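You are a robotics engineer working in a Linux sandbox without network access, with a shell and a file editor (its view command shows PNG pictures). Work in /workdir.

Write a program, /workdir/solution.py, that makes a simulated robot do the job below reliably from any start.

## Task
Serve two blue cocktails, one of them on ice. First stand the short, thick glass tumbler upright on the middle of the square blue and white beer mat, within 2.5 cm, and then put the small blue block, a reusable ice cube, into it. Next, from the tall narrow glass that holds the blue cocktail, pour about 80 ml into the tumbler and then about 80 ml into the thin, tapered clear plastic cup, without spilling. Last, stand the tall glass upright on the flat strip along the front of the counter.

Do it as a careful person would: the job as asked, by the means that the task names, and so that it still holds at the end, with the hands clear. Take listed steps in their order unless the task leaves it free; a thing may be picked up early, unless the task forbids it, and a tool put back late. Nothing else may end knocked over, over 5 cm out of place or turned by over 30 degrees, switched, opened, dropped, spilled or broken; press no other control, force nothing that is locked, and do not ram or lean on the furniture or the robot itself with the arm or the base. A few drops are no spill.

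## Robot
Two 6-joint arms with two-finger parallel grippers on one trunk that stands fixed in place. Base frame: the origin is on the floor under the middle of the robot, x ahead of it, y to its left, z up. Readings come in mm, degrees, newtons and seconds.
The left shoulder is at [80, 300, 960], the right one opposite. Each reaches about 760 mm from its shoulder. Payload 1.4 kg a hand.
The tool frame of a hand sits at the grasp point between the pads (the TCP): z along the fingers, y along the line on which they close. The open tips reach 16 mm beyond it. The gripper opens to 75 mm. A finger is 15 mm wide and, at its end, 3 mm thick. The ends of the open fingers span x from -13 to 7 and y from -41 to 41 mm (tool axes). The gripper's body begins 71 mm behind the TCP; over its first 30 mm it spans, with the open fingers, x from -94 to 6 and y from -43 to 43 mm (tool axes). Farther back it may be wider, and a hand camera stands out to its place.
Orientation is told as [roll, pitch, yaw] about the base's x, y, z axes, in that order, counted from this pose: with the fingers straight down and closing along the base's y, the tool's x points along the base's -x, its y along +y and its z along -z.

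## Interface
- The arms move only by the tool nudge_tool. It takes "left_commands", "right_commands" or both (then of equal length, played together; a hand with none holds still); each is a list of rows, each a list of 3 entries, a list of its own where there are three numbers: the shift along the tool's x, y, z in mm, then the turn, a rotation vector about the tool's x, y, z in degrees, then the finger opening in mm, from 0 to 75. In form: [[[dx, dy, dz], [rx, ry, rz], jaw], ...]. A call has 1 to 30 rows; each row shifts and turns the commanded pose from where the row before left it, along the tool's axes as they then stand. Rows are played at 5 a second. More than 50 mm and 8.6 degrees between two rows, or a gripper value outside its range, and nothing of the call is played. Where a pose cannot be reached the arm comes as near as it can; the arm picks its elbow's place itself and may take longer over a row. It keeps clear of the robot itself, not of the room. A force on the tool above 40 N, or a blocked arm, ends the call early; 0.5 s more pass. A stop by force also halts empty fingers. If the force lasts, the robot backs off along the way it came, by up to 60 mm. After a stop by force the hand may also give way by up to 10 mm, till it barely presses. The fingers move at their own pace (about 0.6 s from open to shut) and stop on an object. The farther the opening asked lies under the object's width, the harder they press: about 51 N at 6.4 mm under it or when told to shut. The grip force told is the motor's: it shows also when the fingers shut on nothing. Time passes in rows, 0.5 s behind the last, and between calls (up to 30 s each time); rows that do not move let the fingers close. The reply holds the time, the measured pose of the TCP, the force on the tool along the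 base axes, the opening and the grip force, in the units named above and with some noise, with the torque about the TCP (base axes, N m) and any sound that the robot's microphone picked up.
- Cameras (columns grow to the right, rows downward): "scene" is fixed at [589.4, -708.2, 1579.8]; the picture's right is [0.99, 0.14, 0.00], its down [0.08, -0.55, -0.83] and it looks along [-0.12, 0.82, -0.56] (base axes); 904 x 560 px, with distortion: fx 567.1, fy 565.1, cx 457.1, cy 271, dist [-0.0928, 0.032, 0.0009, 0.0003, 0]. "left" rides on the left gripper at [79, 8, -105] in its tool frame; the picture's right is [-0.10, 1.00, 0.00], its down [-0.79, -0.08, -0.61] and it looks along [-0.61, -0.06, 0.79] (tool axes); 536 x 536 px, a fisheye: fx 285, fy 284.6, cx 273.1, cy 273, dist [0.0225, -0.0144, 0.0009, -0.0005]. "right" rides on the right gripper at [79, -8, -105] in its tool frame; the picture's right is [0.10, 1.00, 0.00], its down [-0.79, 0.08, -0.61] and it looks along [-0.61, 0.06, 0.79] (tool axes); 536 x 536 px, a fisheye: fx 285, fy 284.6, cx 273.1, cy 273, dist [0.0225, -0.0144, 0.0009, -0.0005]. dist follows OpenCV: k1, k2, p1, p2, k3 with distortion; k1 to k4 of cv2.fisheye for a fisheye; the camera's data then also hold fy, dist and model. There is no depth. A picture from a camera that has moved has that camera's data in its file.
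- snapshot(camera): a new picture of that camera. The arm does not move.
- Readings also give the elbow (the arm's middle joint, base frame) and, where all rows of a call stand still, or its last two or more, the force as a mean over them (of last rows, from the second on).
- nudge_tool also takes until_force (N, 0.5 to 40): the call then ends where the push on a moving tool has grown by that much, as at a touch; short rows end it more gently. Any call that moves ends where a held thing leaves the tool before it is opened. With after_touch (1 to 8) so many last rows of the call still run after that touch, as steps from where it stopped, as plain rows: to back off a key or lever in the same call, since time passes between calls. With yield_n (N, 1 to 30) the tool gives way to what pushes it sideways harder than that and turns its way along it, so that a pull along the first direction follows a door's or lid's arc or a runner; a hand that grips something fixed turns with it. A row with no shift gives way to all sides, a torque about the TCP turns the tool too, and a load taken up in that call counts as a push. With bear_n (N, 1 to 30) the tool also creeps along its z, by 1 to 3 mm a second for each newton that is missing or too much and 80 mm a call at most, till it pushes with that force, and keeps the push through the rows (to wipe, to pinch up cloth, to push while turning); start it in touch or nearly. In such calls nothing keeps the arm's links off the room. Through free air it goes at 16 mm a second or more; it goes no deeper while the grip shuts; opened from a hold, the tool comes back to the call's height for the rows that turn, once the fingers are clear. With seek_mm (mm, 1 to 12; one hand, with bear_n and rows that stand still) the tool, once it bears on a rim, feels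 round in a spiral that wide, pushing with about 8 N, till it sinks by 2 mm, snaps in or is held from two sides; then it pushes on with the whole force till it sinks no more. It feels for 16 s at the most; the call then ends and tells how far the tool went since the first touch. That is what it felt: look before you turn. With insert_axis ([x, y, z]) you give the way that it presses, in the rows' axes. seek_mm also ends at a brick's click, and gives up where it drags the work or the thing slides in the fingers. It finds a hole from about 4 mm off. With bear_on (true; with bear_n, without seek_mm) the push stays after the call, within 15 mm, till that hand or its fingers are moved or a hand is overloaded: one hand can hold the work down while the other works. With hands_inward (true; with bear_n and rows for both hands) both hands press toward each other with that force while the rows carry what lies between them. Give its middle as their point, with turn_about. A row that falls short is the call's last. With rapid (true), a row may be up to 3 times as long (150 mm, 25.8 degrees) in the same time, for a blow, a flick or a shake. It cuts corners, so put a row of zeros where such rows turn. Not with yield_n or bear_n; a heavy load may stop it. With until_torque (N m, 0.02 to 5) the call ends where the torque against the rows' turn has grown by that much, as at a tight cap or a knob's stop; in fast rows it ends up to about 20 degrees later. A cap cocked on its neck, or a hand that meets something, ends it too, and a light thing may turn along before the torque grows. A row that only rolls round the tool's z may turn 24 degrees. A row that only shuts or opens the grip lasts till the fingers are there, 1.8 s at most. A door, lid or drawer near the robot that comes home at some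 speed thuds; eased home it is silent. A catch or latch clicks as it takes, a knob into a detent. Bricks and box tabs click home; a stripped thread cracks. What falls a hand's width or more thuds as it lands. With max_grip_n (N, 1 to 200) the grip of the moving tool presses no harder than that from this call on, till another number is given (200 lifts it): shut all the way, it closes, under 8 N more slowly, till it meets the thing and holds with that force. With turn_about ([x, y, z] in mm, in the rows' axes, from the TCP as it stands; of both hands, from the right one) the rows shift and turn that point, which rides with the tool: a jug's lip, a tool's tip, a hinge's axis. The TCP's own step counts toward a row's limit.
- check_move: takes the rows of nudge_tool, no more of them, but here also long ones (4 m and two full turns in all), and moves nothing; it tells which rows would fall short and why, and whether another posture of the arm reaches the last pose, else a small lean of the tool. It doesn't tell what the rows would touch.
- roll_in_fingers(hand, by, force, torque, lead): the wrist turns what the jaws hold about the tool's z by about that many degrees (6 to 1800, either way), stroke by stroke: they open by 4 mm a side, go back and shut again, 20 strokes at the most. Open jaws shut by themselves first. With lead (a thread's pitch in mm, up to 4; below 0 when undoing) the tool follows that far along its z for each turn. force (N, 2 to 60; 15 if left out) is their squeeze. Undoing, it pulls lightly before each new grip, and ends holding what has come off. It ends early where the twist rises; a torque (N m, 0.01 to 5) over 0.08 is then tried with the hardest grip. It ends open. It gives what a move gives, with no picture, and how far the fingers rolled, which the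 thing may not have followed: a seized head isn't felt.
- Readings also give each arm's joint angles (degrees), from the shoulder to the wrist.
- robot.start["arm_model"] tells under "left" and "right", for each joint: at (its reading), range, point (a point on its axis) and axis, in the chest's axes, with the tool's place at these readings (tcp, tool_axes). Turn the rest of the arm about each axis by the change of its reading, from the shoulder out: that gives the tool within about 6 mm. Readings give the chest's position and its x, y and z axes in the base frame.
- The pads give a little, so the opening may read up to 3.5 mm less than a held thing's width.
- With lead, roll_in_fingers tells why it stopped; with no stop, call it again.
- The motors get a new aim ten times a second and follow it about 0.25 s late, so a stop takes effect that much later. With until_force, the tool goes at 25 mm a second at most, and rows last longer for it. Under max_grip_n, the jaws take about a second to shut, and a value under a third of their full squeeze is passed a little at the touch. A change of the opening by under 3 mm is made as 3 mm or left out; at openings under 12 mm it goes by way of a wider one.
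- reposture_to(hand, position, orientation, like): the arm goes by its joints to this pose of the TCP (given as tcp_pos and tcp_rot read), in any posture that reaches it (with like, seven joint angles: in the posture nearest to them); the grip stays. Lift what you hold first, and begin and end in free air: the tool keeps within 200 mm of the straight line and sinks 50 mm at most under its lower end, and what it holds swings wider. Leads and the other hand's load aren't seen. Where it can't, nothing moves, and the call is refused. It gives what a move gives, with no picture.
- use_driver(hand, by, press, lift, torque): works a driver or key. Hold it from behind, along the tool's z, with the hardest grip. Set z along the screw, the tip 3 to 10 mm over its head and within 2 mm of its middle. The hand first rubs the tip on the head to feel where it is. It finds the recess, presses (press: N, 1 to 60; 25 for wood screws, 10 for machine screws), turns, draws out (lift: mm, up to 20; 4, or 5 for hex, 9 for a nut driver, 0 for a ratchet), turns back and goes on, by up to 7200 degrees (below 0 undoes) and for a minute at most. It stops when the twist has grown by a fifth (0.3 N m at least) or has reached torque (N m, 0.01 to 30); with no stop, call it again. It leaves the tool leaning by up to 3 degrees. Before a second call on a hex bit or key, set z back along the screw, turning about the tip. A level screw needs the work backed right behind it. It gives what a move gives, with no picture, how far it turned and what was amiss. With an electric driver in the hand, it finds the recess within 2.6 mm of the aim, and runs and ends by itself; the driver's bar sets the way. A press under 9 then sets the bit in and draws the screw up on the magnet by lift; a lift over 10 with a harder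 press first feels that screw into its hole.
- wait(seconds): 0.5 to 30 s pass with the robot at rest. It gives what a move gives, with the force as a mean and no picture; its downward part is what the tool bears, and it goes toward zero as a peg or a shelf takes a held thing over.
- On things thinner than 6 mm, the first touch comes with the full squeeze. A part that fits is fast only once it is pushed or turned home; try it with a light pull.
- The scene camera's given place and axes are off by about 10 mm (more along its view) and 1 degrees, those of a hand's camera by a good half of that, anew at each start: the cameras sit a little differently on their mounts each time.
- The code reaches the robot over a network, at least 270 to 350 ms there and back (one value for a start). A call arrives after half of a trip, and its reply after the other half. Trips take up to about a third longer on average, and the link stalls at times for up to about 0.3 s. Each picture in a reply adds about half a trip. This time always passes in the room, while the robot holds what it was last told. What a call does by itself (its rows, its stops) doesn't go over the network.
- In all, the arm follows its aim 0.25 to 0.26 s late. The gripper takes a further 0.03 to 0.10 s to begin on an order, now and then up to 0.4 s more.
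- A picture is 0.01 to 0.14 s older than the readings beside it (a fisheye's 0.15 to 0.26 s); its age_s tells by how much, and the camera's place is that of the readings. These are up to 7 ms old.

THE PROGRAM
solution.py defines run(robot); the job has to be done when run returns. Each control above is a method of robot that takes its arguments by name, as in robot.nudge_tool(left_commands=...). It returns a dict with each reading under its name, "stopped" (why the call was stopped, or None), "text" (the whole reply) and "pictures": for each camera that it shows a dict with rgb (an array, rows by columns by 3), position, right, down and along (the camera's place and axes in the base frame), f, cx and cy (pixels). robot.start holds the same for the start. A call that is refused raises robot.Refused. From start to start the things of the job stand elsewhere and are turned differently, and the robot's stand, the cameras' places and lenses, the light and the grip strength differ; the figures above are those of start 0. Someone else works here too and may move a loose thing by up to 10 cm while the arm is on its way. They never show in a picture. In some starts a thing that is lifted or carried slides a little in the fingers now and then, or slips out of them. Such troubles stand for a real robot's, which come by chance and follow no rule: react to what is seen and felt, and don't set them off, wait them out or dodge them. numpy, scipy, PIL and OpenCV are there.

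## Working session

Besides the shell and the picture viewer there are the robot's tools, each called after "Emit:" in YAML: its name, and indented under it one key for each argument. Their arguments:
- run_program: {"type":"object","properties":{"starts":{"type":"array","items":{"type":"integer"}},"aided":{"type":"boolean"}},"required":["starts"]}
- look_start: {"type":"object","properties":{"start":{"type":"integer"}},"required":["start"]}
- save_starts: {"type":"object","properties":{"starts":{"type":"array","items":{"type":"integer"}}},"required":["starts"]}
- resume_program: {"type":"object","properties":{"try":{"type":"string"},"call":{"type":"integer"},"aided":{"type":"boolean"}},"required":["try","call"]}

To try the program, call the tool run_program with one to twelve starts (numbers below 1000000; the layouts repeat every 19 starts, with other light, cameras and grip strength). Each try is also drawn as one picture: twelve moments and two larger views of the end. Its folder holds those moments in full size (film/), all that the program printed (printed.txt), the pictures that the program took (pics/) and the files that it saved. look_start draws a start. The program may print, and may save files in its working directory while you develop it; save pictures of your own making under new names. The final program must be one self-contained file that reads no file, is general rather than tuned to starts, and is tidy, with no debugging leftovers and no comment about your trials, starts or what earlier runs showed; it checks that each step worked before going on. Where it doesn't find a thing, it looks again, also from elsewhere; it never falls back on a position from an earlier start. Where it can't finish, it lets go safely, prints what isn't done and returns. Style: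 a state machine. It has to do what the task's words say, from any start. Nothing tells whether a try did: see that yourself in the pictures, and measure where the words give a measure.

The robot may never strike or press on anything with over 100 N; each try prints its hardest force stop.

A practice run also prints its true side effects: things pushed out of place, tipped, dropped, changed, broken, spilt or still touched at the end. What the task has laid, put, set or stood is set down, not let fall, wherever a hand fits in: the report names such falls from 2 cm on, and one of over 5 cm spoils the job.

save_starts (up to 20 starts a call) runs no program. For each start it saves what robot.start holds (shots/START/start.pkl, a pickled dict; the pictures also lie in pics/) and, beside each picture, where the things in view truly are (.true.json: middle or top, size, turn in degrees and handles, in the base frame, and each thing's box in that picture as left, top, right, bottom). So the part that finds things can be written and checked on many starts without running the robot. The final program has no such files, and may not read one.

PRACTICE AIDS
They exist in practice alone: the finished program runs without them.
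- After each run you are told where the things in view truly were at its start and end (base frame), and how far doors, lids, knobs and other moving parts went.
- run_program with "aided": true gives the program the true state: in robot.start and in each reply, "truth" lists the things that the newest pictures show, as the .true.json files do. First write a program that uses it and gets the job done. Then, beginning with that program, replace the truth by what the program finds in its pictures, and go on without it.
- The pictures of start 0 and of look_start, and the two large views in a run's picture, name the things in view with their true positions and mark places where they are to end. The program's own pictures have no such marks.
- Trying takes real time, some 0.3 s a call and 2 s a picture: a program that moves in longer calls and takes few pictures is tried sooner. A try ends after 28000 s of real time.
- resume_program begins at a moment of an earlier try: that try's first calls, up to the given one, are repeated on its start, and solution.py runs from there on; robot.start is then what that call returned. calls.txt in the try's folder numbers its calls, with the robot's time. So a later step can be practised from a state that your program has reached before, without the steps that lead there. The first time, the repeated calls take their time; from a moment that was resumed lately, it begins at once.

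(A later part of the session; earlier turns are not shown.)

Emit:
run_program:
  starts: [7011,7012,7014,7015,7017,7019,7020,7023,7024,7026,7027,7028]

```text
start 7011: the program ran to its end; ended at 428 s after 183 calls; force stops 0; side effects: none; picture: runs/023_start7011/film.png
truly, at the start (base frame, mm): tumbler middle [488.0, 273.0, 946.0], turned -110.0 degrees; beer mat middle [515.0, -81.0, 901.0], turned 162.0 degrees; small block middle [526.0, 64.0, 922.0], turned 73.0 degrees; tall glass middle [598.0, -195.0, 975.0], turned -97.0 degrees; plastic cup middle [700.0, -205.0, 933.0], turned -90.0 degrees; counter front strip top [510.0, 200.0, 900.0], turned -90.0 degrees; third lane key middle [403.0, 286.0, 775.0], slid to -0.0 (shut 0.0, open 5.0); fifth lane key middle [403.0, -205.0, 775.0], slid to -0.0 (shut 0.0, open 5.0); sixth lane key middle [403.0, -448.0, 775.0], slid to -0.0 (shut 0.0, open 5.0); second lane key middle [403.0, 521.0, 775.0], slid to -0.0 (shut 0.0, open 5.0); fourth lane key middle [403.0, 43.0, 775.0], slid to -0.0 (shut 0.0, open 5.0); fifth cup carrier middle [701.0, -205.0, 886.0], slid to 334.8 (shut 0.0, open 335.0)
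truly, at the end (base frame, mm): tumbler middle [515.0, -83.0, 948.0], turned 179.0 degrees; beer mat middle [515.0, -81.0, 901.0], turned 162.0 degrees; small block middle [515.0, -83.0, 936.0], turned 49.0 degrees; tall glass middle [552.0, -302.0, 975.0], turned -105.0 degrees; plastic cup middle [700.0, -203.0, 933.0], turned -88.0 degrees; counter front strip top [510.0, 200.0, 900.0], turned -90.0 degrees; sixth lane key middle [403.0, -448.0, 775.0], slid to -0.0 (shut 0.0, open 5.0); fifth lane key middle [403.0, -205.0, 775.0], slid to -0.0 (shut 0.0, open 5.0)
truly, parts that move: third lane key slides from 0 (shut) to 5 (open) mm: -0 at the start, -0 to -0 on the way, -0 at the end; fifth lane key slides from 0 (shut) to 5 (open) mm: -0 at the start, -0 to -0 on the way, -0 at the end; sixth lane key slides from 0 (shut) to 5 (open) mm: -0 at the start, -0 to -0 on the way, -0 at the end; second lane key slides from 0 (shut) to 5 (open) mm: -0 at the start, -0 to -0 on the way, -0 at the end; fourth lane key slides from 0 (shut) to 5 (open) mm: -0 at the start, -0 to -0 on the way, -0 at the end; fifth cup carrier slides from 0 (shut) to 335 (open) mm: 334.8 at the start, 334.8 to 334.8 on the way, 334.8 at the end; sixth cup carrier slides from 0 (shut) to 377 (open) mm: 0 at the start, 0 to 0 on the way, 0 at the end
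Poured into the tumbler: 73 ml
Poured into the cup: 80 ml

start 7012: the program ran to its end; ended at 334 s after 145 calls; force stops 0; side effects: none; picture: runs/023_start7012/film.png
truly, at the start (base frame, mm): tumbler middle [538.0, 125.0, 946.0], turned -54.0 degrees; beer mat middle [560.0, -88.0, 901.0], turned -93.0 degrees; small block middle [466.0, -113.0, 922.0], turned -47.0 degrees; tall glass middle [478.0, -308.0, 975.0], turned 36.0 degrees; plastic cup middle [700.0, -255.0, 933.0], turned -90.0 degrees; counter front strip top [510.0, 150.0, 900.0], turned -90.0 degrees; fifth lane key middle [403.0, -255.0, 775.0], slid to -0.0 (shut 0.0, open 5.0); third lane key middle [403.0, 236.0, 775.0], slid to -0.0 (shut 0.0, open 5.0); second lane key middle [403.0, 471.0, 775.0], slid to -0.0 (shut 0.0, open 5.0); fourth lane key middle [403.0, -7.0, 775.0], slid to -0.0 (shut 0.0, open 5.0); sixth lane key middle [403.0, -498.0, 775.0], slid to -0.0 (shut 0.0, open 5.0); fifth cup carrier middle [701.0, -255.0, 886.0], slid to 334.8 (shut 0.0, open 335.0); first lane key middle [403.0, 712.0, 775.0], slid to -0.0 (shut 0.0, open 5.0)
truly, at the end (base frame, mm): tumbler middle [564.0, -90.0, 948.0], turned -88.0 degrees; beer mat middle [560.0, -88.0, 901.0], turned -94.0 degrees; small block middle [564.0, -90.0, 936.0], turned -67.0 degrees; tall glass middle [531.0, -332.0, 975.0], turned 12.0 degrees; plastic cup middle [700.0, -253.0, 933.0], turned -91.0 degrees; counter front strip top [510.0, 150.0, 900.0], turned -90.0 degrees; fifth lane key middle [403.0, -255.0, 775.0], slid to -0.0 (shut 0.0, open 5.0); sixth lane key middle [403.0, -498.0, 775.0], slid to -0.0 (shut 0.0, open 5.0); fifth cup carrier middle [701.0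, -255.0, 886.0], slid to 334.8 (shut 0.0, open 335.0)
truly, parts that move: fifth lane key slides from 0 (shut) to 5 (open) mm: -0 at the start, -0 to -0 on the way, -0 at the end; third lane key slides from 0 (shut) to 5 (open) mm: -0 at the start, -0 to -0 on the way, -0 at the end; second lane key slides from 0 (shut) to 5 (open) mm: -0 at the start, -0 to -0 on the way, -0 at the end; fourth lane key slides from 0 (shut) to 5 (open) mm: -0 at the start, -0 to -0 on the way, -0 at the end; sixth lane key slides from 0 (shut) to 5 (open) mm: -0 at the start, -0 to -0 on the way, -0 at the end; fifth cup carrier slides from 0 (shut) to 335 (open) mm: 334.8 at the start, 334.8 to 334.8 on the way, 334.8 at the end; first lane key slides from 0 (shut) to 5 (open) mm: -0 at the start, -0 to -0 on the way, -0 at the end; sixth cup carrier slides from 0 (shut) to 377 (open) mm: 0 at the start, 0 to 0 on the way, 0 at the end
Poured into the tumbler: 91 ml
Poured into the cup: 78 ml

start 7014: the program ran to its end; ended at 314 s after 144 calls; force stops 0; side effects: none; picture: runs/023_start7014/film.png
truly, at the start (base frame, mm): tumbler middle [580.0, -33.0, 946.0], turned 65.0 degrees; beer mat middle [598.0, -153.0, 901.0], turned -112.0 degrees; small block middle [428.0, -219.0, 922.0], turned -167.0 degrees; tall glass middle [526.0, -380.0, 975.0], turned 35.0 degrees; plastic cup middle [700.0, -355.0, 933.0], turned -90.0 degrees; counter front strip top [510.0, 50.0, 900.0], turned -90.0 degrees; fifth lane key middle [403.0, -355.0, 775.0], slid to -0.0 (shut 0.0, open 5.0); second lane key middle [403.0, 371.0, 775.0], slid to -0.0 (shut 0.0, open 5.0); third lane key middle [403.0, 136.0, 775.0], slid to -0.0 (shut 0.0, open 5.0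); fourth lane key middle [403.0, -107.0, 775.0], slid to -0.0 (shut 0.0, open 5.0); sixth lane key middle [403.0, -598.0, 775.0], slid to -0.0 (shut 0.0, open 5.0); first lane key middle [403.0, 612.0, 775.0], slid to -0.0 (shut 0.0, open 5.0); fifth cup carrier middle [701.0, -355.0, 886.0], slid to 334.8 (shut 0.0, open 335.0)
truly, at the end (base frame, mm): tumbler middle [599.0, -154.0, 948.0], turned 37.0 degrees; beer mat middle [598.0, -153.0, 901.0], turned -112.0 degrees; tall glass middle [537.0, -422.0, 975.0], turned 1.0 degrees; plastic cup middle [702.0, -355.0, 933.0], turned -90.0 degrees; counter front strip top [510.0, 50.0, 900.0], turned -90.0 degrees; fifth lane key middle [403.0, -355.0, 775.0], slid to -0.0 (shut 0.0, open 5.0); second lane key middle [403.0, 371.0, 775.0], slid to -0.0 (shut 0.0, open 5.0); sixth lane key middle [403.0, -598.0, 775.0], slid to -0.0 (shut 0.0, open 5.0); third lane key middle [403.0, 136.0, 775.0], slid to -0.0 (shut 0.0, open 5.0); first lane key middle [403.0, 612.0, 775.0], slid to -0.0 (shut 0.0, open 5.0); fourth lane key middle [403.0, -107.0, 775.0], slid to -0.0 (shut 0.0, open 5.0); fifth cup carrier middle [701.0, -355.0, 886.0], slid to 334.8 (shut 0.0, open 335.0)
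truly, parts that move: fifth lane key slides from 0 (shut) to 5 (open) mm: -0 at the start, -0 to -0 on the way, -0 at the end; second lane key slides from 0 (shut) to 5 (open) mm: -0 at the start, -0 to -0 on the way, -0 at the end; third lane key slides from 0 (shut) to 5 (open) mm: -0 at the start, -0 to -0 on the way, -0 at the end; fourth lane key slides from 0 (shut) to 5 (open) mm: -0 at the start, -0 to -0 on the way, -0 at the end; sixth lane key slides from 0 (shut) to 5 (open) mm: -0 at the start, -0 to -0 on the way, -0 at the end; first lane key slides from 0 (shut) to 5 (open) mm: -0 at the start, -0 to -0 on the way, -0 at the end; fifth cup carrier slides from 0 (shut) to 335 (open) mm: 334.8 at the start, 334.8 to 334.8 on the way, 334.8 at the end; fourth cup carrier slides from 0 (shut) to 319 (open) mm: 0 at the start, 0 to 0 on the way, 0 at the end
Poured into the tumbler: 82 ml
Poured into the cup: 80 ml

start 7015: the program ran to its end; ended at 376 s after 175 calls; force stops 0; side effects: none; picture: runs/023_start7015/film.png
truly, at the start (base frame, mm): tumbler middle [585.0, 71.0, 946.0], turned -19.0 degrees; beer mat middle [480.0, -211.0, 901.0], turned 4.0 degrees; small block middle [543.0, -113.0, 922.0], turned -67.0 degrees; tall glass middle [566.0, -443.0, 975.0], turned -123.0 degrees; plastic cup middle [700.0, -255.0, 933.0], turned -90.0 degrees; counter front strip top [510.0, 150.0, 900.0], turned -90.0 degrees; fifth lane key middle [403.0, -255.0, 775.0], slid to -0.0 (shut 0.0, open 5.0); third lane key middle [403.0, 236.0, 775.0], slid to -0.0 (shut 0.0, open 5.0); second lane key middle [403.0, 471.0, 775.0], slid to -0.0 (shut 0.0, open 5.0); sixth lane key middle [403.0, -498.0, 775.0], slid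 to -0.0 (shut 0.0, open 5.0); fourth lane key middle [403.0, -7.0, 775.0], slid to -0.0 (shut 0.0, open 5.0); fifth cup carrier middle [701.0, -255.0, 886.0], slid to 334.8 (shut 0.0, open 335.0); first lane key middle [403.0, 712.0, 775.0], slid to -0.0 (shut 0.0, open 5.0)
truly, at the end (base frame, mm): tumbler middle [476.0, -213.0, 948.0], turned -54.0 degrees; beer mat middle [480.0, -211.0, 901.0], turned 4.0 degrees; small block middle [476.0, -213.0, 936.0], turned -77.0 degrees; tall glass middle [545.0, -420.0, 975.0], turned -143.0 degrees; plastic cup middle [700.0, -253.0, 933.0], turned -90.0 degrees; counter front strip top [510.0, 150.0, 900.0], turned -90.0 degrees; fifth lane key middle [403.0, -255.0, 775.0], slid to -0.0 (shut 0.0, open 5.0); sixth lane key middle [403.0, -498.0, 775.0], slid to -0.0 (shut 0.0, open 5.0); fifth cup carrier middle [701.0, -255.0, 886.0], slid to 334.8 (shut 0.0, open 335.0)
truly, parts that move: fifth lane key slides from 0 (shut) to 5 (open) mm: -0 at the start, -0 to -0 on the way, -0 at the end; third lane key slides from 0 (shut) to 5 (open) mm: -0 at the start, -0 to -0 on the way, -0 at the end; second lane key slides from 0 (shut) to 5 (open) mm: -0 at the start, -0 to -0 on the way, -0 at the end; sixth lane key slides from 0 (shut) to 5 (open) mm: -0 at the start, -0 to -0 on the way, -0 at the end; fourth lane key slides from 0 (shut) to 5 (open) mm: -0 at the start, -0 to -0 on the way, -0 at the end; fifth cup carrier slides from 0 (shut) to 335 (open) mm: 334.8 at the start, 334.8 to 334.8 on the way, 334.8 at the end; first lane key slides from 0 (shut) to 5 (open) mm: -0 at the start, -0 to -0 on the way, -0 at the end; sixth cup carrier slides from 0 (shut) to 377 (open) mm: 0 at the start, 0 to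 0 on the way, 0 at the end
Poured into the tumbler: 75 ml
Poured into the cup: 84 ml

start 7017: the program ran to its end; ended at 336 s after 150 calls; force stops 0; side effects: none; picture: runs/023_start7017/film.png
truly, at the start (base frame, mm): tumbler middle [580.0, 238.0, 946.0], turned -51.0 degrees; beer mat middle [621.0, -45.0, 901.0], turned 125.0 degrees; small block middle [460.0, 74.0, 922.0], turned 81.0 degrees; tall glass middle [505.0, -168.0, 975.0], turned 85.0 degrees; plastic cup middle [700.0, -205.0, 933.0], turned -90.0 degrees; counter front strip top [510.0, 200.0, 900.0], turned -90.0 degrees; third lane key middle [403.0, 286.0, 775.0], slid to -0.0 (shut 0.0, open 5.0); fifth lane key middle [403.0, -205.0, 775.0], slid to -0.0 (shut 0.0, open 5.0); sixth lane key middle [403.0, -448.0, 775.0], slid to -0.0 (shut 0.0, open 5.0); second lane key middle [403.0, 521.0, 775.0], slid to -0.0 (shut 0.0, open 5.0); fourth lane key middle [403.0, 43.0, 775.0], slid to -0.0 (shut 0.0, open 5.0); fifth cup carrier middle [701.0, -205.0, 886.0], slid to 334.8 (shut 0.0, open 335.0)
truly, at the end (base frame, mm): tumbler middle [627.0, -47.0, 948.0], turned -106.0 degrees; beer mat middle [621.0, -45.0, 901.0], turned 125.0 degrees; tall glass middle [549.0, -295.0, 975.0], turned 69.0 degrees; plastic cup middle [700.0, -203.0, 933.0], turned -89.0 degrees; counter front strip top [510.0, 200.0, 900.0], turned -90.0 degrees; sixth lane key middle [403.0, -448.0, 775.0], slid to -0.0 (shut 0.0, open 5.0); fifth lane key middle [403.0, -205.0, 775.0], slid to -0.0 (shut 0.0, open 5.0); fifth cup carrier middle [701.0, -205.0, 886.0], slid to 334.8 (shut 0.0, open 335.0)
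truly, parts that move: third lane key slides from 0 (shut) to 5 (open) mm: -0 at the start, -0 to -0 on the way, -0 at the end; fifth lane key slides from 0 (shut) to 5 (open) mm: -0 at the start, -0 to -0 on the way, -0 at the end; sixth lane key slides from 0 (shut) to 5 (open) mm: -0 at the start, -0 to -0 on the way, -0 at the end; second lane key slides from 0 (shut) to 5 (open) mm: -0 at the start, -0 to -0 on the way, -0 at the end; fourth lane key slides from 0 (shut) to 5 (open) mm: -0 at the start, -0 to -0 on the way, -0 at the end; fifth cup carrier slides from 0 (shut) to 335 (open) mm: 334.8 at the start, 334.8 to 334.8 on the way, 334.8 at the end; fourth cup carrier slides from 0 (shut) to 319 (open) mm: 0 at the start, 0 to 0 on the way, 0 at the end; sixth cup carrier slides from 0 (shut) to 377 (open) mm: 0 at the start, 0 to 0 on the way, 0 at the end
Poured into the tumbler: 76 ml
Poured into the cup: 84 ml

start 7019: the program ran to its end; ended at 323 s after 141 calls; force stops 0; side effects: none; picture: runs/023_start7019/film.png
truly, at the start (base frame, mm): tumbler middle [507.0, 293.0, 946.0], turned -108.0 degrees; beer mat middle [625.0, 74.0, 901.0], turned -111.0 degrees; small block middle [405.0, 222.0, 922.0], turned -81.0 degrees; tall glass middle [517.0, -165.0, 975.0], turned 86.0 degrees; plastic cup middle [700.0, -305.0, 933.0], turned -90.0 degrees; counter front strip top [510.0, 100.0, 900.0], turned -90.0 degrees; fifth lane key middle [403.0, -305.0, 775.0], slid to -0.0 (shut 0.0, open 5.0); second lane key middle [403.0, 421.0, 775.0], slid to -0.0 (shut 0.0, open 5.0); third lane key middle [403.0, 186.0, 775.0], slid to -0.0 (shut 0.0, open 5.0); fourth lane key middle [403.0, -57.0, 775.0], slid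 to -0.0 (shut 0.0, open 5.0); sixth lane key middle [403.0, -548.0, 775.0], slid to -0.0 (shut 0.0, open 5.0); first lane key middle [403.0, 662.0, 775.0], slid to -0.0 (shut 0.0, open 5.0); fifth cup carrier middle [701.0, -305.0, 886.0], slid to 334.8 (shut 0.0, open 335.0)
truly, at the end (base frame, mm): tumbler middle [615.0, 74.0, 948.0], turned -134.0 degrees; beer mat middle [625.0, 74.0, 901.0], turned -111.0 degrees; small block middle [614.0, 74.0, 936.0], turned -116.0 degrees; tall glass middle [545.0, -380.0, 975.0], turned 74.0 degrees; plastic cup middle [700.0, -303.0, 933.0], turned -90.0 degrees; counter front strip top [510.0, 100.0, 900.0], turned -90.0 degrees; fifth lane key middle [403.0, -305.0, 775.0], slid to -0.0 (shut 0.0, open 5.0); sixth lane key middle [403.0, -548.0, 775.0], slid to -0.0 (shut 0.0, open 5.0); third lane key middle [403.0, 186.0, 775.0], slid to -0.0 (shut 0.0, open 5.0); fourth lane key middle [403.0, -57.0, 775.0], slid to -0.0 (shut 0.0, open 5.0); fifth cup carrier middle [701.0, -305.0, 886.0], slid to 334.8 (shut 0.0, open 335.0)
truly, parts that move: fifth lane key slides from 0 (shut) to 5 (open) mm: -0 at the start, -0 to -0 on the way, -0 at the end; second lane key slides from 0 (shut) to 5 (open) mm: -0 at the start, -0 to -0 on the way, -0 at the end; third lane key slides from 0 (shut) to 5 (open) mm: -0 at the start, -0 to -0 on the way, -0 at the end; fourth lane key slides from 0 (shut) to 5 (open) mm: -0 at the start, -0 to -0 on the way, -0 at the end; sixth lane key slides from 0 (shut) to 5 (open) mm: -0 at the start, -0 to -0 on the way, -0 at the end; first lane key slides from 0 (shut) to 5 (open) mm: -0 at the start, -0 to -0 on the way, -0 at the end; fifth cup carrier slides from 0 (shut) to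 335 (open) mm: 334.8 at the start, 334.8 to 334.8 on the way, 334.8 at the end; third cup carrier slides from 0 (shut) to 318 (open) mm: 0 at the start, 0 to 0 on the way, 0 at the end
Poured into the tumbler: 83 ml
Poured into the cup: 80 ml

start 7020: the program ran to its end; ended at 329 s after 145 calls; force stops 0; side effects: none; picture: runs/023_start7020/film.png
truly, at the start (base frame, mm): tumbler middle [498.0, 126.0, 946.0], turned 1.0 degrees; beer mat middle [528.0, -72.0, 901.0], turned -103.0 degrees; small block middle [513.0, 22.0, 922.0], turned -4.0 degrees; tall glass middle [589.0, -229.0, 975.0], turned 127.0 degrees; plastic cup middle [700.0, -255.0, 933.0], turned -90.0 degrees; counter front strip top [510.0, 150.0, 900.0], turned -90.0 degrees; fifth lane key middle [403.0, -255.0, 775.0], slid to -0.0 (shut 0.0, open 5.0); third lane key middle [403.0, 236.0, 775.0], slid to -0.0 (shut 0.0, open 5.0); second lane key middle [403.0, 471.0, 775.0], slid to -0.0 (shut 0.0, open 5.0); sixth lane key middle [403.0, -498.0, 775.0], slid to -0.0 (shut 0.0, open 5.0); fourth lane key middle [403.0, -7.0, 775.0], slid to -0.0 (shut 0.0, open 5.0); fifth cup carrier middle [701.0, -255.0, 886.0], slid to 334.8 (shut 0.0, open 335.0); first lane key middle [403.0, 712.0, 775.0], slid to -0.0 (shut 0.0, open 5.0)
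truly, at the end (base frame, mm): tumbler middle [528.0, -72.0, 948.0], turned 1.0 degrees; beer mat middle [529.0, -72.0, 901.0], turned -103.0 degrees; small block middle [528.0, -72.0, 936.0], turned 27.0 degrees; tall glass middle [550.0, -332.0, 975.0], turned 122.0 degrees; plastic cup middle [700.0, -253.0, 933.0], turned -91.0 degrees; counter front strip top [510.0, 150.0, 900.0], turned -90.0 degrees; fifth lane key middle [403.0, -255.0, 775.0], slid to -0.0 (shut 0.0, open 5.0); sixth lane key middle [403.0, -498.0, 775.0], slid to -0.0 (shut 0.0, open 5.0)
truly, parts that move: fifth lane key slides from 0 (shut) to 5 (open) mm: -0 at the start, -0 to -0 on the way, -0 at the end; third lane key slides from 0 (shut) to 5 (open) mm: -0 at the start, -0 to -0 on the way, -0 at the end; second lane key slides from 0 (shut) to 5 (open) mm: -0 at the start, -0 to -0 on the way, -0 at the end; sixth lane key slides from 0 (shut) to 5 (open) mm: -0 at the start, -0 to -0 on the way, -0 at the end; fourth lane key slides from 0 (shut) to 5 (open) mm: -0 at the start, -0 to -0 on the way, -0 at the end; fifth cup carrier slides from 0 (shut) to 335 (open) mm: 334.8 at the start, 334.8 to 334.8 on the way, 334.8 at the end; first lane key slides from 0 (shut) to 5 (open) mm: -0 at the start, -0 to -0 on the way, -0 at the end; sixth cup carrier slides from 0 (shut) to 377 (open) mm: 0 at the start, 0 to 0 on the way, 0 at the end
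Poured into the tumbler: 79 ml
Poured into the cup: 80 ml

start 7023: the program ran to its end; ended at 323 s after 144 calls; force stops 0; side effects: none; picture: runs/023_start7023/film.png
truly, at the start (base frame, mm): tumbler middle [458.0, 192.0, 946.0], turned -11.0 degrees; beer mat middle [497.0, -107.0, 901.0], turned -93.0 degrees; small block middle [454.0, 39.0, 922.0], turned 146.0 degrees; tall glass middle [491.0, -251.0, 975.0], turned 2.0 degrees; plastic cup middle [700.0, -255.0, 933.0], turned -90.0 degrees; counter front strip top [510.0, 150.0, 900.0], turned -90.0 degrees; fifth lane key middle [403.0, -255.0, 775.0], slid to -0.0 (shut 0.0, open 5.0); third lane key middle [403.0, 236.0, 775.0], slid to -0.0 (shut 0.0, open 5.0); second lane key middle [403.0, 471.0, 775.0], slid to -0.0 (shut 0.0, open 5.0); sixth lane key middle [403.0, -498.0, 775.0], slid to -0.0 (shut 0.0, open 5.0); fourth lane key middle [403.0, -7.0, 775.0], slid to -0.0 (shut 0.0, open 5.0); fifth cup carrier middle [701.0, -255.0, 886.0], slid to 334.8 (shut 0.0, open 335.0); first lane key middle [403.0, 712.0, 775.0], slid to -0.0 (shut 0.0, open 5.0)
truly, at the end (base frame, mm): tumbler middle [495.0, -107.0, 948.0], turned -82.0 degrees; beer mat middle [497.0, -107.0, 901.0], turned -93.0 degrees; tall glass middle [495.0, -325.0, 975.0], turned -30.0 degrees; plastic cup middle [701.0, -253.0, 933.0], turned -90.0 degrees; counter front strip top [510.0, 150.0, 900.0], turned -90.0 degrees; fifth lane key middle [403.0, -255.0, 775.0], slid to -0.0 (shut 0.0, open 5.0); sixth lane key middle [403.0, -498.0, 775.0], slid to -0.0 (shut 0.0, open 5.0); fifth cup carrier middle [701.0, -255.0, 886.0], slid to 334.8 (shut 0.0, open 335.0)
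truly, parts that move: fifth lane key slides from 0 (shut) to 5 (open) mm: -0 at the start, -0 to -0 on the way, -0 at the end; third lane key slides from 0 (shut) to 5 (open) mm: -0 at the start, -0 to -0 on the way, -0 at the end; second lane key slides from 0 (shut) to 5 (open) mm: -0 at the start, -0 to -0 on the way, -0 at the end; sixth lane key slides from 0 (shut) to 5 (open) mm: -0 at the start, -0 to -0 on the way, -0 at the end; fourth lane key slides from 0 (shut) to 5 (open) mm: -0 at the start, -0 to -0 on the way, -0 at the end; fifth cup carrier slides from 0 (shut) to 335 (open) mm: 334.8 at the start, 334.8 to 334.8 on the way, 334.8 at the end; first lane key slides from 0 (shut) to 5 (open) mm: -0 at the start, -0 to -0 on the way, -0 at the end; sixth cup carrier slides from 0 (shut) to 377 (open) mm: 0 at the start, 0 to 0 on the way, 0 at the end
Poured into the tumbler: 91 ml
Poured into the cup: 74 ml

start 7024: the program ran to its end; ended at 337 s after 144 calls; force stops 0; side effects: none; picture: runs/023_start7024/film.png
truly, at the start (base frame, mm): tumbler middle [594.0, 37.0, 946.0], turned -84.0 degrees; beer mat middle [457.0, -24.0, 901.0], turned 165.0 degrees; small block middle [427.0, 170.0, 922.0], turned 88.0 degrees; tall glass middle [606.0, -268.0, 975.0], turned -19.0 degrees; plastic cup middle [700.0, -105.0, 933.0], turned -90.0 degrees; counter front strip top [510.0, 300.0, 900.0], turned -90.0 degrees; sixth lane key middle [403.0, -348.0, 775.0], slid to -0.0 (shut 0.0, open 5.0); third lane key middle [403.0, 386.0, 775.0], slid to -0.0 (shut 0.0, open 5.0); fourth lane key middle [403.0, 143.0, 775.0], slid to -0.0 (shut 0.0, open 5.0); fifth lane key middle [403.0, -105.0, 775.0], slid to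 -0.0 (shut 0.0, open 5.0); second lane key middle [403.0, 621.0, 775.0], slid to -0.0 (shut 0.0, open 5.0); fifth cup carrier middle [701.0, -105.0, 886.0], slid to 334.8 (shut 0.0, open 335.0)
truly, at the end (base frame, mm): tumbler middle [454.0, -23.0, 948.0], turned -118.0 degrees; beer mat middle [457.0, -24.0, 901.0], turned 165.0 degrees; small block middle [454.0, -23.0, 936.0], turned 50.0 degrees; tall glass middle [547.0, -207.0, 975.0], turned -4.0 degrees; plastic cup middle [700.0, -103.0, 933.0], turned -91.0 degrees; counter front strip top [510.0, 300.0, 900.0], turned -90.0 degrees; sixth lane key middle [403.0, -348.0, 775.0], slid to -0.0 (shut 0.0, open 5.0); fourth lane key middle [403.0, 143.0, 775.0], slid to -0.0 (shut 0.0, open 5.0); fifth lane key middle [403.0, -105.0, 775.0], slid to -0.0 (shut 0.0, open 5.0)
truly, parts that move: sixth lane key slides from 0 (shut) to 5 (open) mm: -0 at the start, -0 to -0 on the way, -0 at the end; third lane key slides from 0 (shut) to 5 (open) mm: -0 at the start, -0 to -0 on the way, -0 at the end; fourth lane key slides from 0 (shut) to 5 (open) mm: -0 at the start, -0 to -0 on the way, -0 at the end; fifth lane key slides from 0 (shut) to 5 (open) mm: -0 at the start, -0 to -0 on the way, -0 at the end; second lane key slides from 0 (shut) to 5 (open) mm: -0 at the start, -0 to -0 on the way, -0 at the end; fifth cup carrier slides from 0 (shut) to 335 (open) mm: 334.8 at the start, 334.8 to 334.8 on the way, 334.8 at the end; fourth cup carrier slides from 0 (shut) to 319 (open) mm: 0 at the start, 0 to 0 on the way, 0 at the end; sixth cup carrier slides from 0 (shut) to 377 (open) mm: 0 at the start, 0 to 0 on the way, 0 at the end
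Poured into the tumbler: 79 ml
Poured into the cup: 83 ml

start 7026: the program ran to its end; ended at 525 s after 258 calls; force stops 0; side effects: none; picture: runs/023_start7026/film.png
truly, at the start (base frame, mm): tumbler middle [602.0, 187.0, 946.0], turned 28.0 degrees; beer mat middle [597.0, 12.0, 901.0], turned -176.0 degrees; small block middle [476.0, 92.0, 922.0], turned -26.0 degrees; tall glass middle [459.0, -1.0, 975.0], turned 139.0 degrees; plastic cup middle [700.0, -305.0, 933.0], turned -90.0 degrees; counter front strip top [510.0, 100.0, 900.0], turned -90.0 degrees; fifth lane key middle [403.0, -305.0, 775.0], slid to -0.0 (shut 0.0, open 5.0); third lane key middle [403.0, 186.0, 775.0], slid to -0.0 (shut 0.0, open 5.0); second lane key middle [403.0, 421.0, 775.0], slid to -0.0 (shut 0.0, open 5.0); fourth lane key middle [403.0, -57.0, 775.0], slid to -0.0 (shut 0.0, open 5.0); sixth lane key middle [403.0, -548.0, 775.0], slid to -0.0 (shut 0.0, open 5.0); first lane key middle [403.0, 662.0, 775.0], slid to -0.0 (shut 0.0, open 5.0); fifth cup carrier middle [701.0, -305.0, 886.0], slid to 334.8 (shut 0.0, open 335.0)
truly, at the end (base frame, mm): tumbler middle [594.0, -15.0, 948.0], turned 16.0 degrees; beer mat middle [593.0, -12.0, 901.0], turned -178.0 degrees; tall glass middle [537.0, -242.0, 975.0], turned 114.0 degrees; plastic cup middle [701.0, -307.0, 933.0], turned -91.0 degrees; counter front strip top [510.0, 100.0, 900.0], turned -90.0 degrees; fifth lane key middle [403.0, -305.0, 775.0], slid to -0.0 (shut 0.0, open 5.0); sixth lane key middle [403.0, -548.0, 775.0], slid to -0.0 (shut 0.0, open 5.0); fifth cup carrier middle [701.0, -305.0, 886.0], slid to 334.8 (shut 0.0, open 335.0); fourth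 lane key middle [403.0, -57.0, 775.0], slid to -0.0 (shut 0.0, open 5.0)
truly, parts that move: fifth lane key slides from 0 (shut) to 5 (open) mm: -0 at the start, -0 to -0 on the way, -0 at the end; third lane key slides from 0 (shut) to 5 (open) mm: -0 at the start, -0 to -0 on the way, -0 at the end; second lane key slides from 0 (shut) to 5 (open) mm: -0 at the start, -0 to -0 on the way, -0 at the end; fourth lane key slides from 0 (shut) to 5 (open) mm: -0 at the start, -0 to -0 on the way, -0 at the end; sixth lane key slides from 0 (shut) to 5 (open) mm: -0 at the start, -0 to -0 on the way, -0 at the end; first lane key slides from 0 (shut) to 5 (open) mm: -0 at the start, -0 to -0 on the way, -0 at the end; fifth cup carrier slides from 0 (shut) to 335 (open) mm: 334.8 at the start, 334.8 to 334.8 on the way, 334.8 at the end; third cup carrier slides from 0 (shut) to 318 (open) mm: 0 at the start, 0 to 0 on the way, 0 at the end
Setback: the left hand was stopped: stopped in row 6 (left hand): the held thing left the tool; the commanded pose is now the measured one
Setback: the left hand was stopped: stopped in row 12 (left hand): the held thing left the tool; the commanded pose is now the measured one
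Setback: the left hand was stopped: stopped in row 8 (left hand): the held thing left the tool; the commanded pose is now the measured one
Poured into the tumbler: 85 ml
Poured into the cup: 76 ml

start 7027: the program ran to its end; ended at 483 s after 206 calls; force stops 0; side effects: none; picture: runs/023_start7027/film.png
truly, at the start (base frame, mm): tumbler middle [602.0, 145.0, 946.0], turned -146.0 degrees; beer mat middle [458.0, -142.0, 901.0], turned -89.0 degrees; small block middle [498.0, 82.0, 922.0], turned 57.0 degrees; tall glass middle [600.0, -247.0, 975.0], turned -127.0 degrees; plastic cup middle [700.0, -105.0, 933.0], turned -90.0 degrees; counter front strip top [510.0, 300.0, 900.0], turned -90.0 degrees; sixth lane key middle [403.0, -348.0, 775.0], slid to -0.0 (shut 0.0, open 5.0); third lane key middle [403.0, 386.0, 775.0], slid to -0.0 (shut 0.0, open 5.0); fourth lane key middle [403.0, 143.0, 775.0], slid to -0.0 (shut 0.0, open 5.0); fifth lane key middle [403.0, -105.0, 775.0], slid to -0.0 (shut 0.0, open 5.0); second lane key middle [403.0, 621.0, 775.0], slid to -0.0 (shut 0.0, open 5.0); fifth cup carrier middle [701.0, -105.0, 886.0], slid to 334.8 (shut 0.0, open 335.0)
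truly, at the end (base frame, mm): tumbler middle [455.0, -145.0, 948.0], turned 160.0 degrees; beer mat middle [458.0, -142.0, 901.0], turned -89.0 degrees; small block middle [455.0, -145.0, 936.0], turned 22.0 degrees; tall glass middle [555.0, -277.0, 975.0], turned -125.0 degrees; plastic cup middle [702.0, -106.0, 933.0], turned -93.0 degrees; counter front strip top [510.0, 300.0, 900.0], turned -90.0 degrees; sixth lane key middle [403.0, -348.0, 775.0], slid to -0.0 (shut 0.0, open 5.0); fourth lane key middle [403.0, 143.0, 775.0], slid to -0.0 (shut 0.0, open 5.0); fifth lane key middle [403.0, -105.0, 775.0], slid to -0.0 (shut 0.0, open 5.0)
truly, parts that move: sixth lane key slides from 0 (shut) to 5 (open) mm: -0 at the start, -0 to -0 on the way, -0 at the end; third lane key slides from 0 (shut) to 5 (open) mm: -0 at the start, -0 to -0 on the way, -0 at the end; fourth lane key slides from 0 (shut) to 5 (open) mm: -0 at the start, -0 to -0 on the way, -0 at the end; fifth lane key slides from 0 (shut) to 5 (open) mm: -0 at the start, -0 to -0 on the way, -0 at the end; second lane key slides from 0 (shut) to 5 (open) mm: -0 at the start, -0 to -0 on the way, -0 at the end; fifth cup carrier slides from 0 (shut) to 335 (open) mm: 334.8 at the start, 334.8 to 334.8 on the way, 334.8 at the end; fourth cup carrier slides from 0 (shut) to 319 (open) mm: 0 at the start, 0 to 0 on the way, 0 at the end
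Setback: the glass slid in the fingers
Poured into the tumbler: 94 ml
Poured into the cup: 75 ml

start 7028: the program ran to its end; ended at 307 s after 140 calls; force stops 0; side effects: none; picture: runs/023_start7028/film.png
truly, at the start (base frame, mm): tumbler middle [484.0, 73.0, 946.0], turned -66.0 degrees; beer mat middle [435.0, -233.0, 901.0], turned -106.0 degrees; small block middle [461.0, -112.0, 922.0], turned -123.0 degrees; tall glass middle [522.0, -380.0, 975.0], turned 81.0 degrees; plastic cup middle [700.0, -355.0, 933.0], turned -90.0 degrees; counter front strip top [510.0, 50.0, 900.0], turned -90.0 degrees; fifth lane key middle [403.0, -355.0, 775.0], slid to -0.0 (shut 0.0, open 5.0); second lane key middle [403.0, 371.0, 775.0], slid to -0.0 (shut 0.0, open 5.0); third lane key middle [403.0, 136.0, 775.0], slid to -0.0 (shut 0.0, open 5.0); fourth lane key middle [403.0, -107.0, 775.0], slid to -0.0 (shut 0.0, open 5.0); sixth lane key middle [403.0, -598.0, 775.0], slid to -0.0 (shut 0.0, open 5.0); first lane key middle [403.0, 612.0, 775.0], slid to -0.0 (shut 0.0, open 5.0); fifth cup carrier middle [701.0, -355.0, 886.0], slid to 334.8 (shut 0.0, open 335.0)
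truly, at the end (base frame, mm): tumbler middle [434.0, -231.0, 948.0], turned -61.0 degrees; beer mat middle [435.0, -233.0, 901.0], turned -106.0 degrees; small block middle [434.0, -231.0, 936.0], turned -169.0 degrees; tall glass middle [504.0, -411.0, 975.0], turned 62.0 degrees; plastic cup middle [701.0, -353.0, 933.0], turned -90.0 degrees; counter front strip top [510.0, 50.0, 900.0], turned -90.0 degrees; fifth lane key middle [403.0, -355.0, 775.0], slid to -0.0 (shut 0.0, open 5.0); sixth lane key middle [403.0, -598.0, 775.0], slid to -0.0 (shut 0.0, open 5.0); third lane key middle [403.0, 136.0, 775.0], slid to -0.0 (shut 0.0, open 5.0); fourth lane key middle [403.0, -107.0, 775.0], slid to -0.0 (shut 0.0, open 5.0); fifth cup carrier middle [701.0, -355.0, 886.0], slid to 334.8 (shut 0.0, open 335.0)
truly, parts that move: fifth lane key slides from 0 (shut) to 5 (open) mm: -0 at the start, -0 to -0 on the way, -0 at the end; second lane key slides from 0 (shut) to 5 (open) mm: -0 at the start, -0 to -0 on the way, -0 at the end; third lane key slides from 0 (shut) to 5 (open) mm: -0 at the start, -0 to -0 on the way, -0 at the end; fourth lane key slides from 0 (shut) to 5 (open) mm: -0 at the start, -0 to -0 on the way, -0 at the end; sixth lane key slides from 0 (shut) to 5 (open) mm: -0 at the start, -0 to -0 on the way, -0 at the end; first lane key slides from 0 (shut) to 5 (open) mm: -0 at the start, -0 to -0 on the way, -0 at the end; fifth cup carrier slides from 0 (shut) to 335 (open) mm: 334.8 at the start, 334.8 to 334.8 on the way, 334.8 at the end; sixth cup carrier slides from 0 (shut) to 377 (open) mm: 0 at the start, 0 to 0 on the way, 0 at the end
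Poured into the tumbler: 82 ml
Poured into the cup: 77 ml
```

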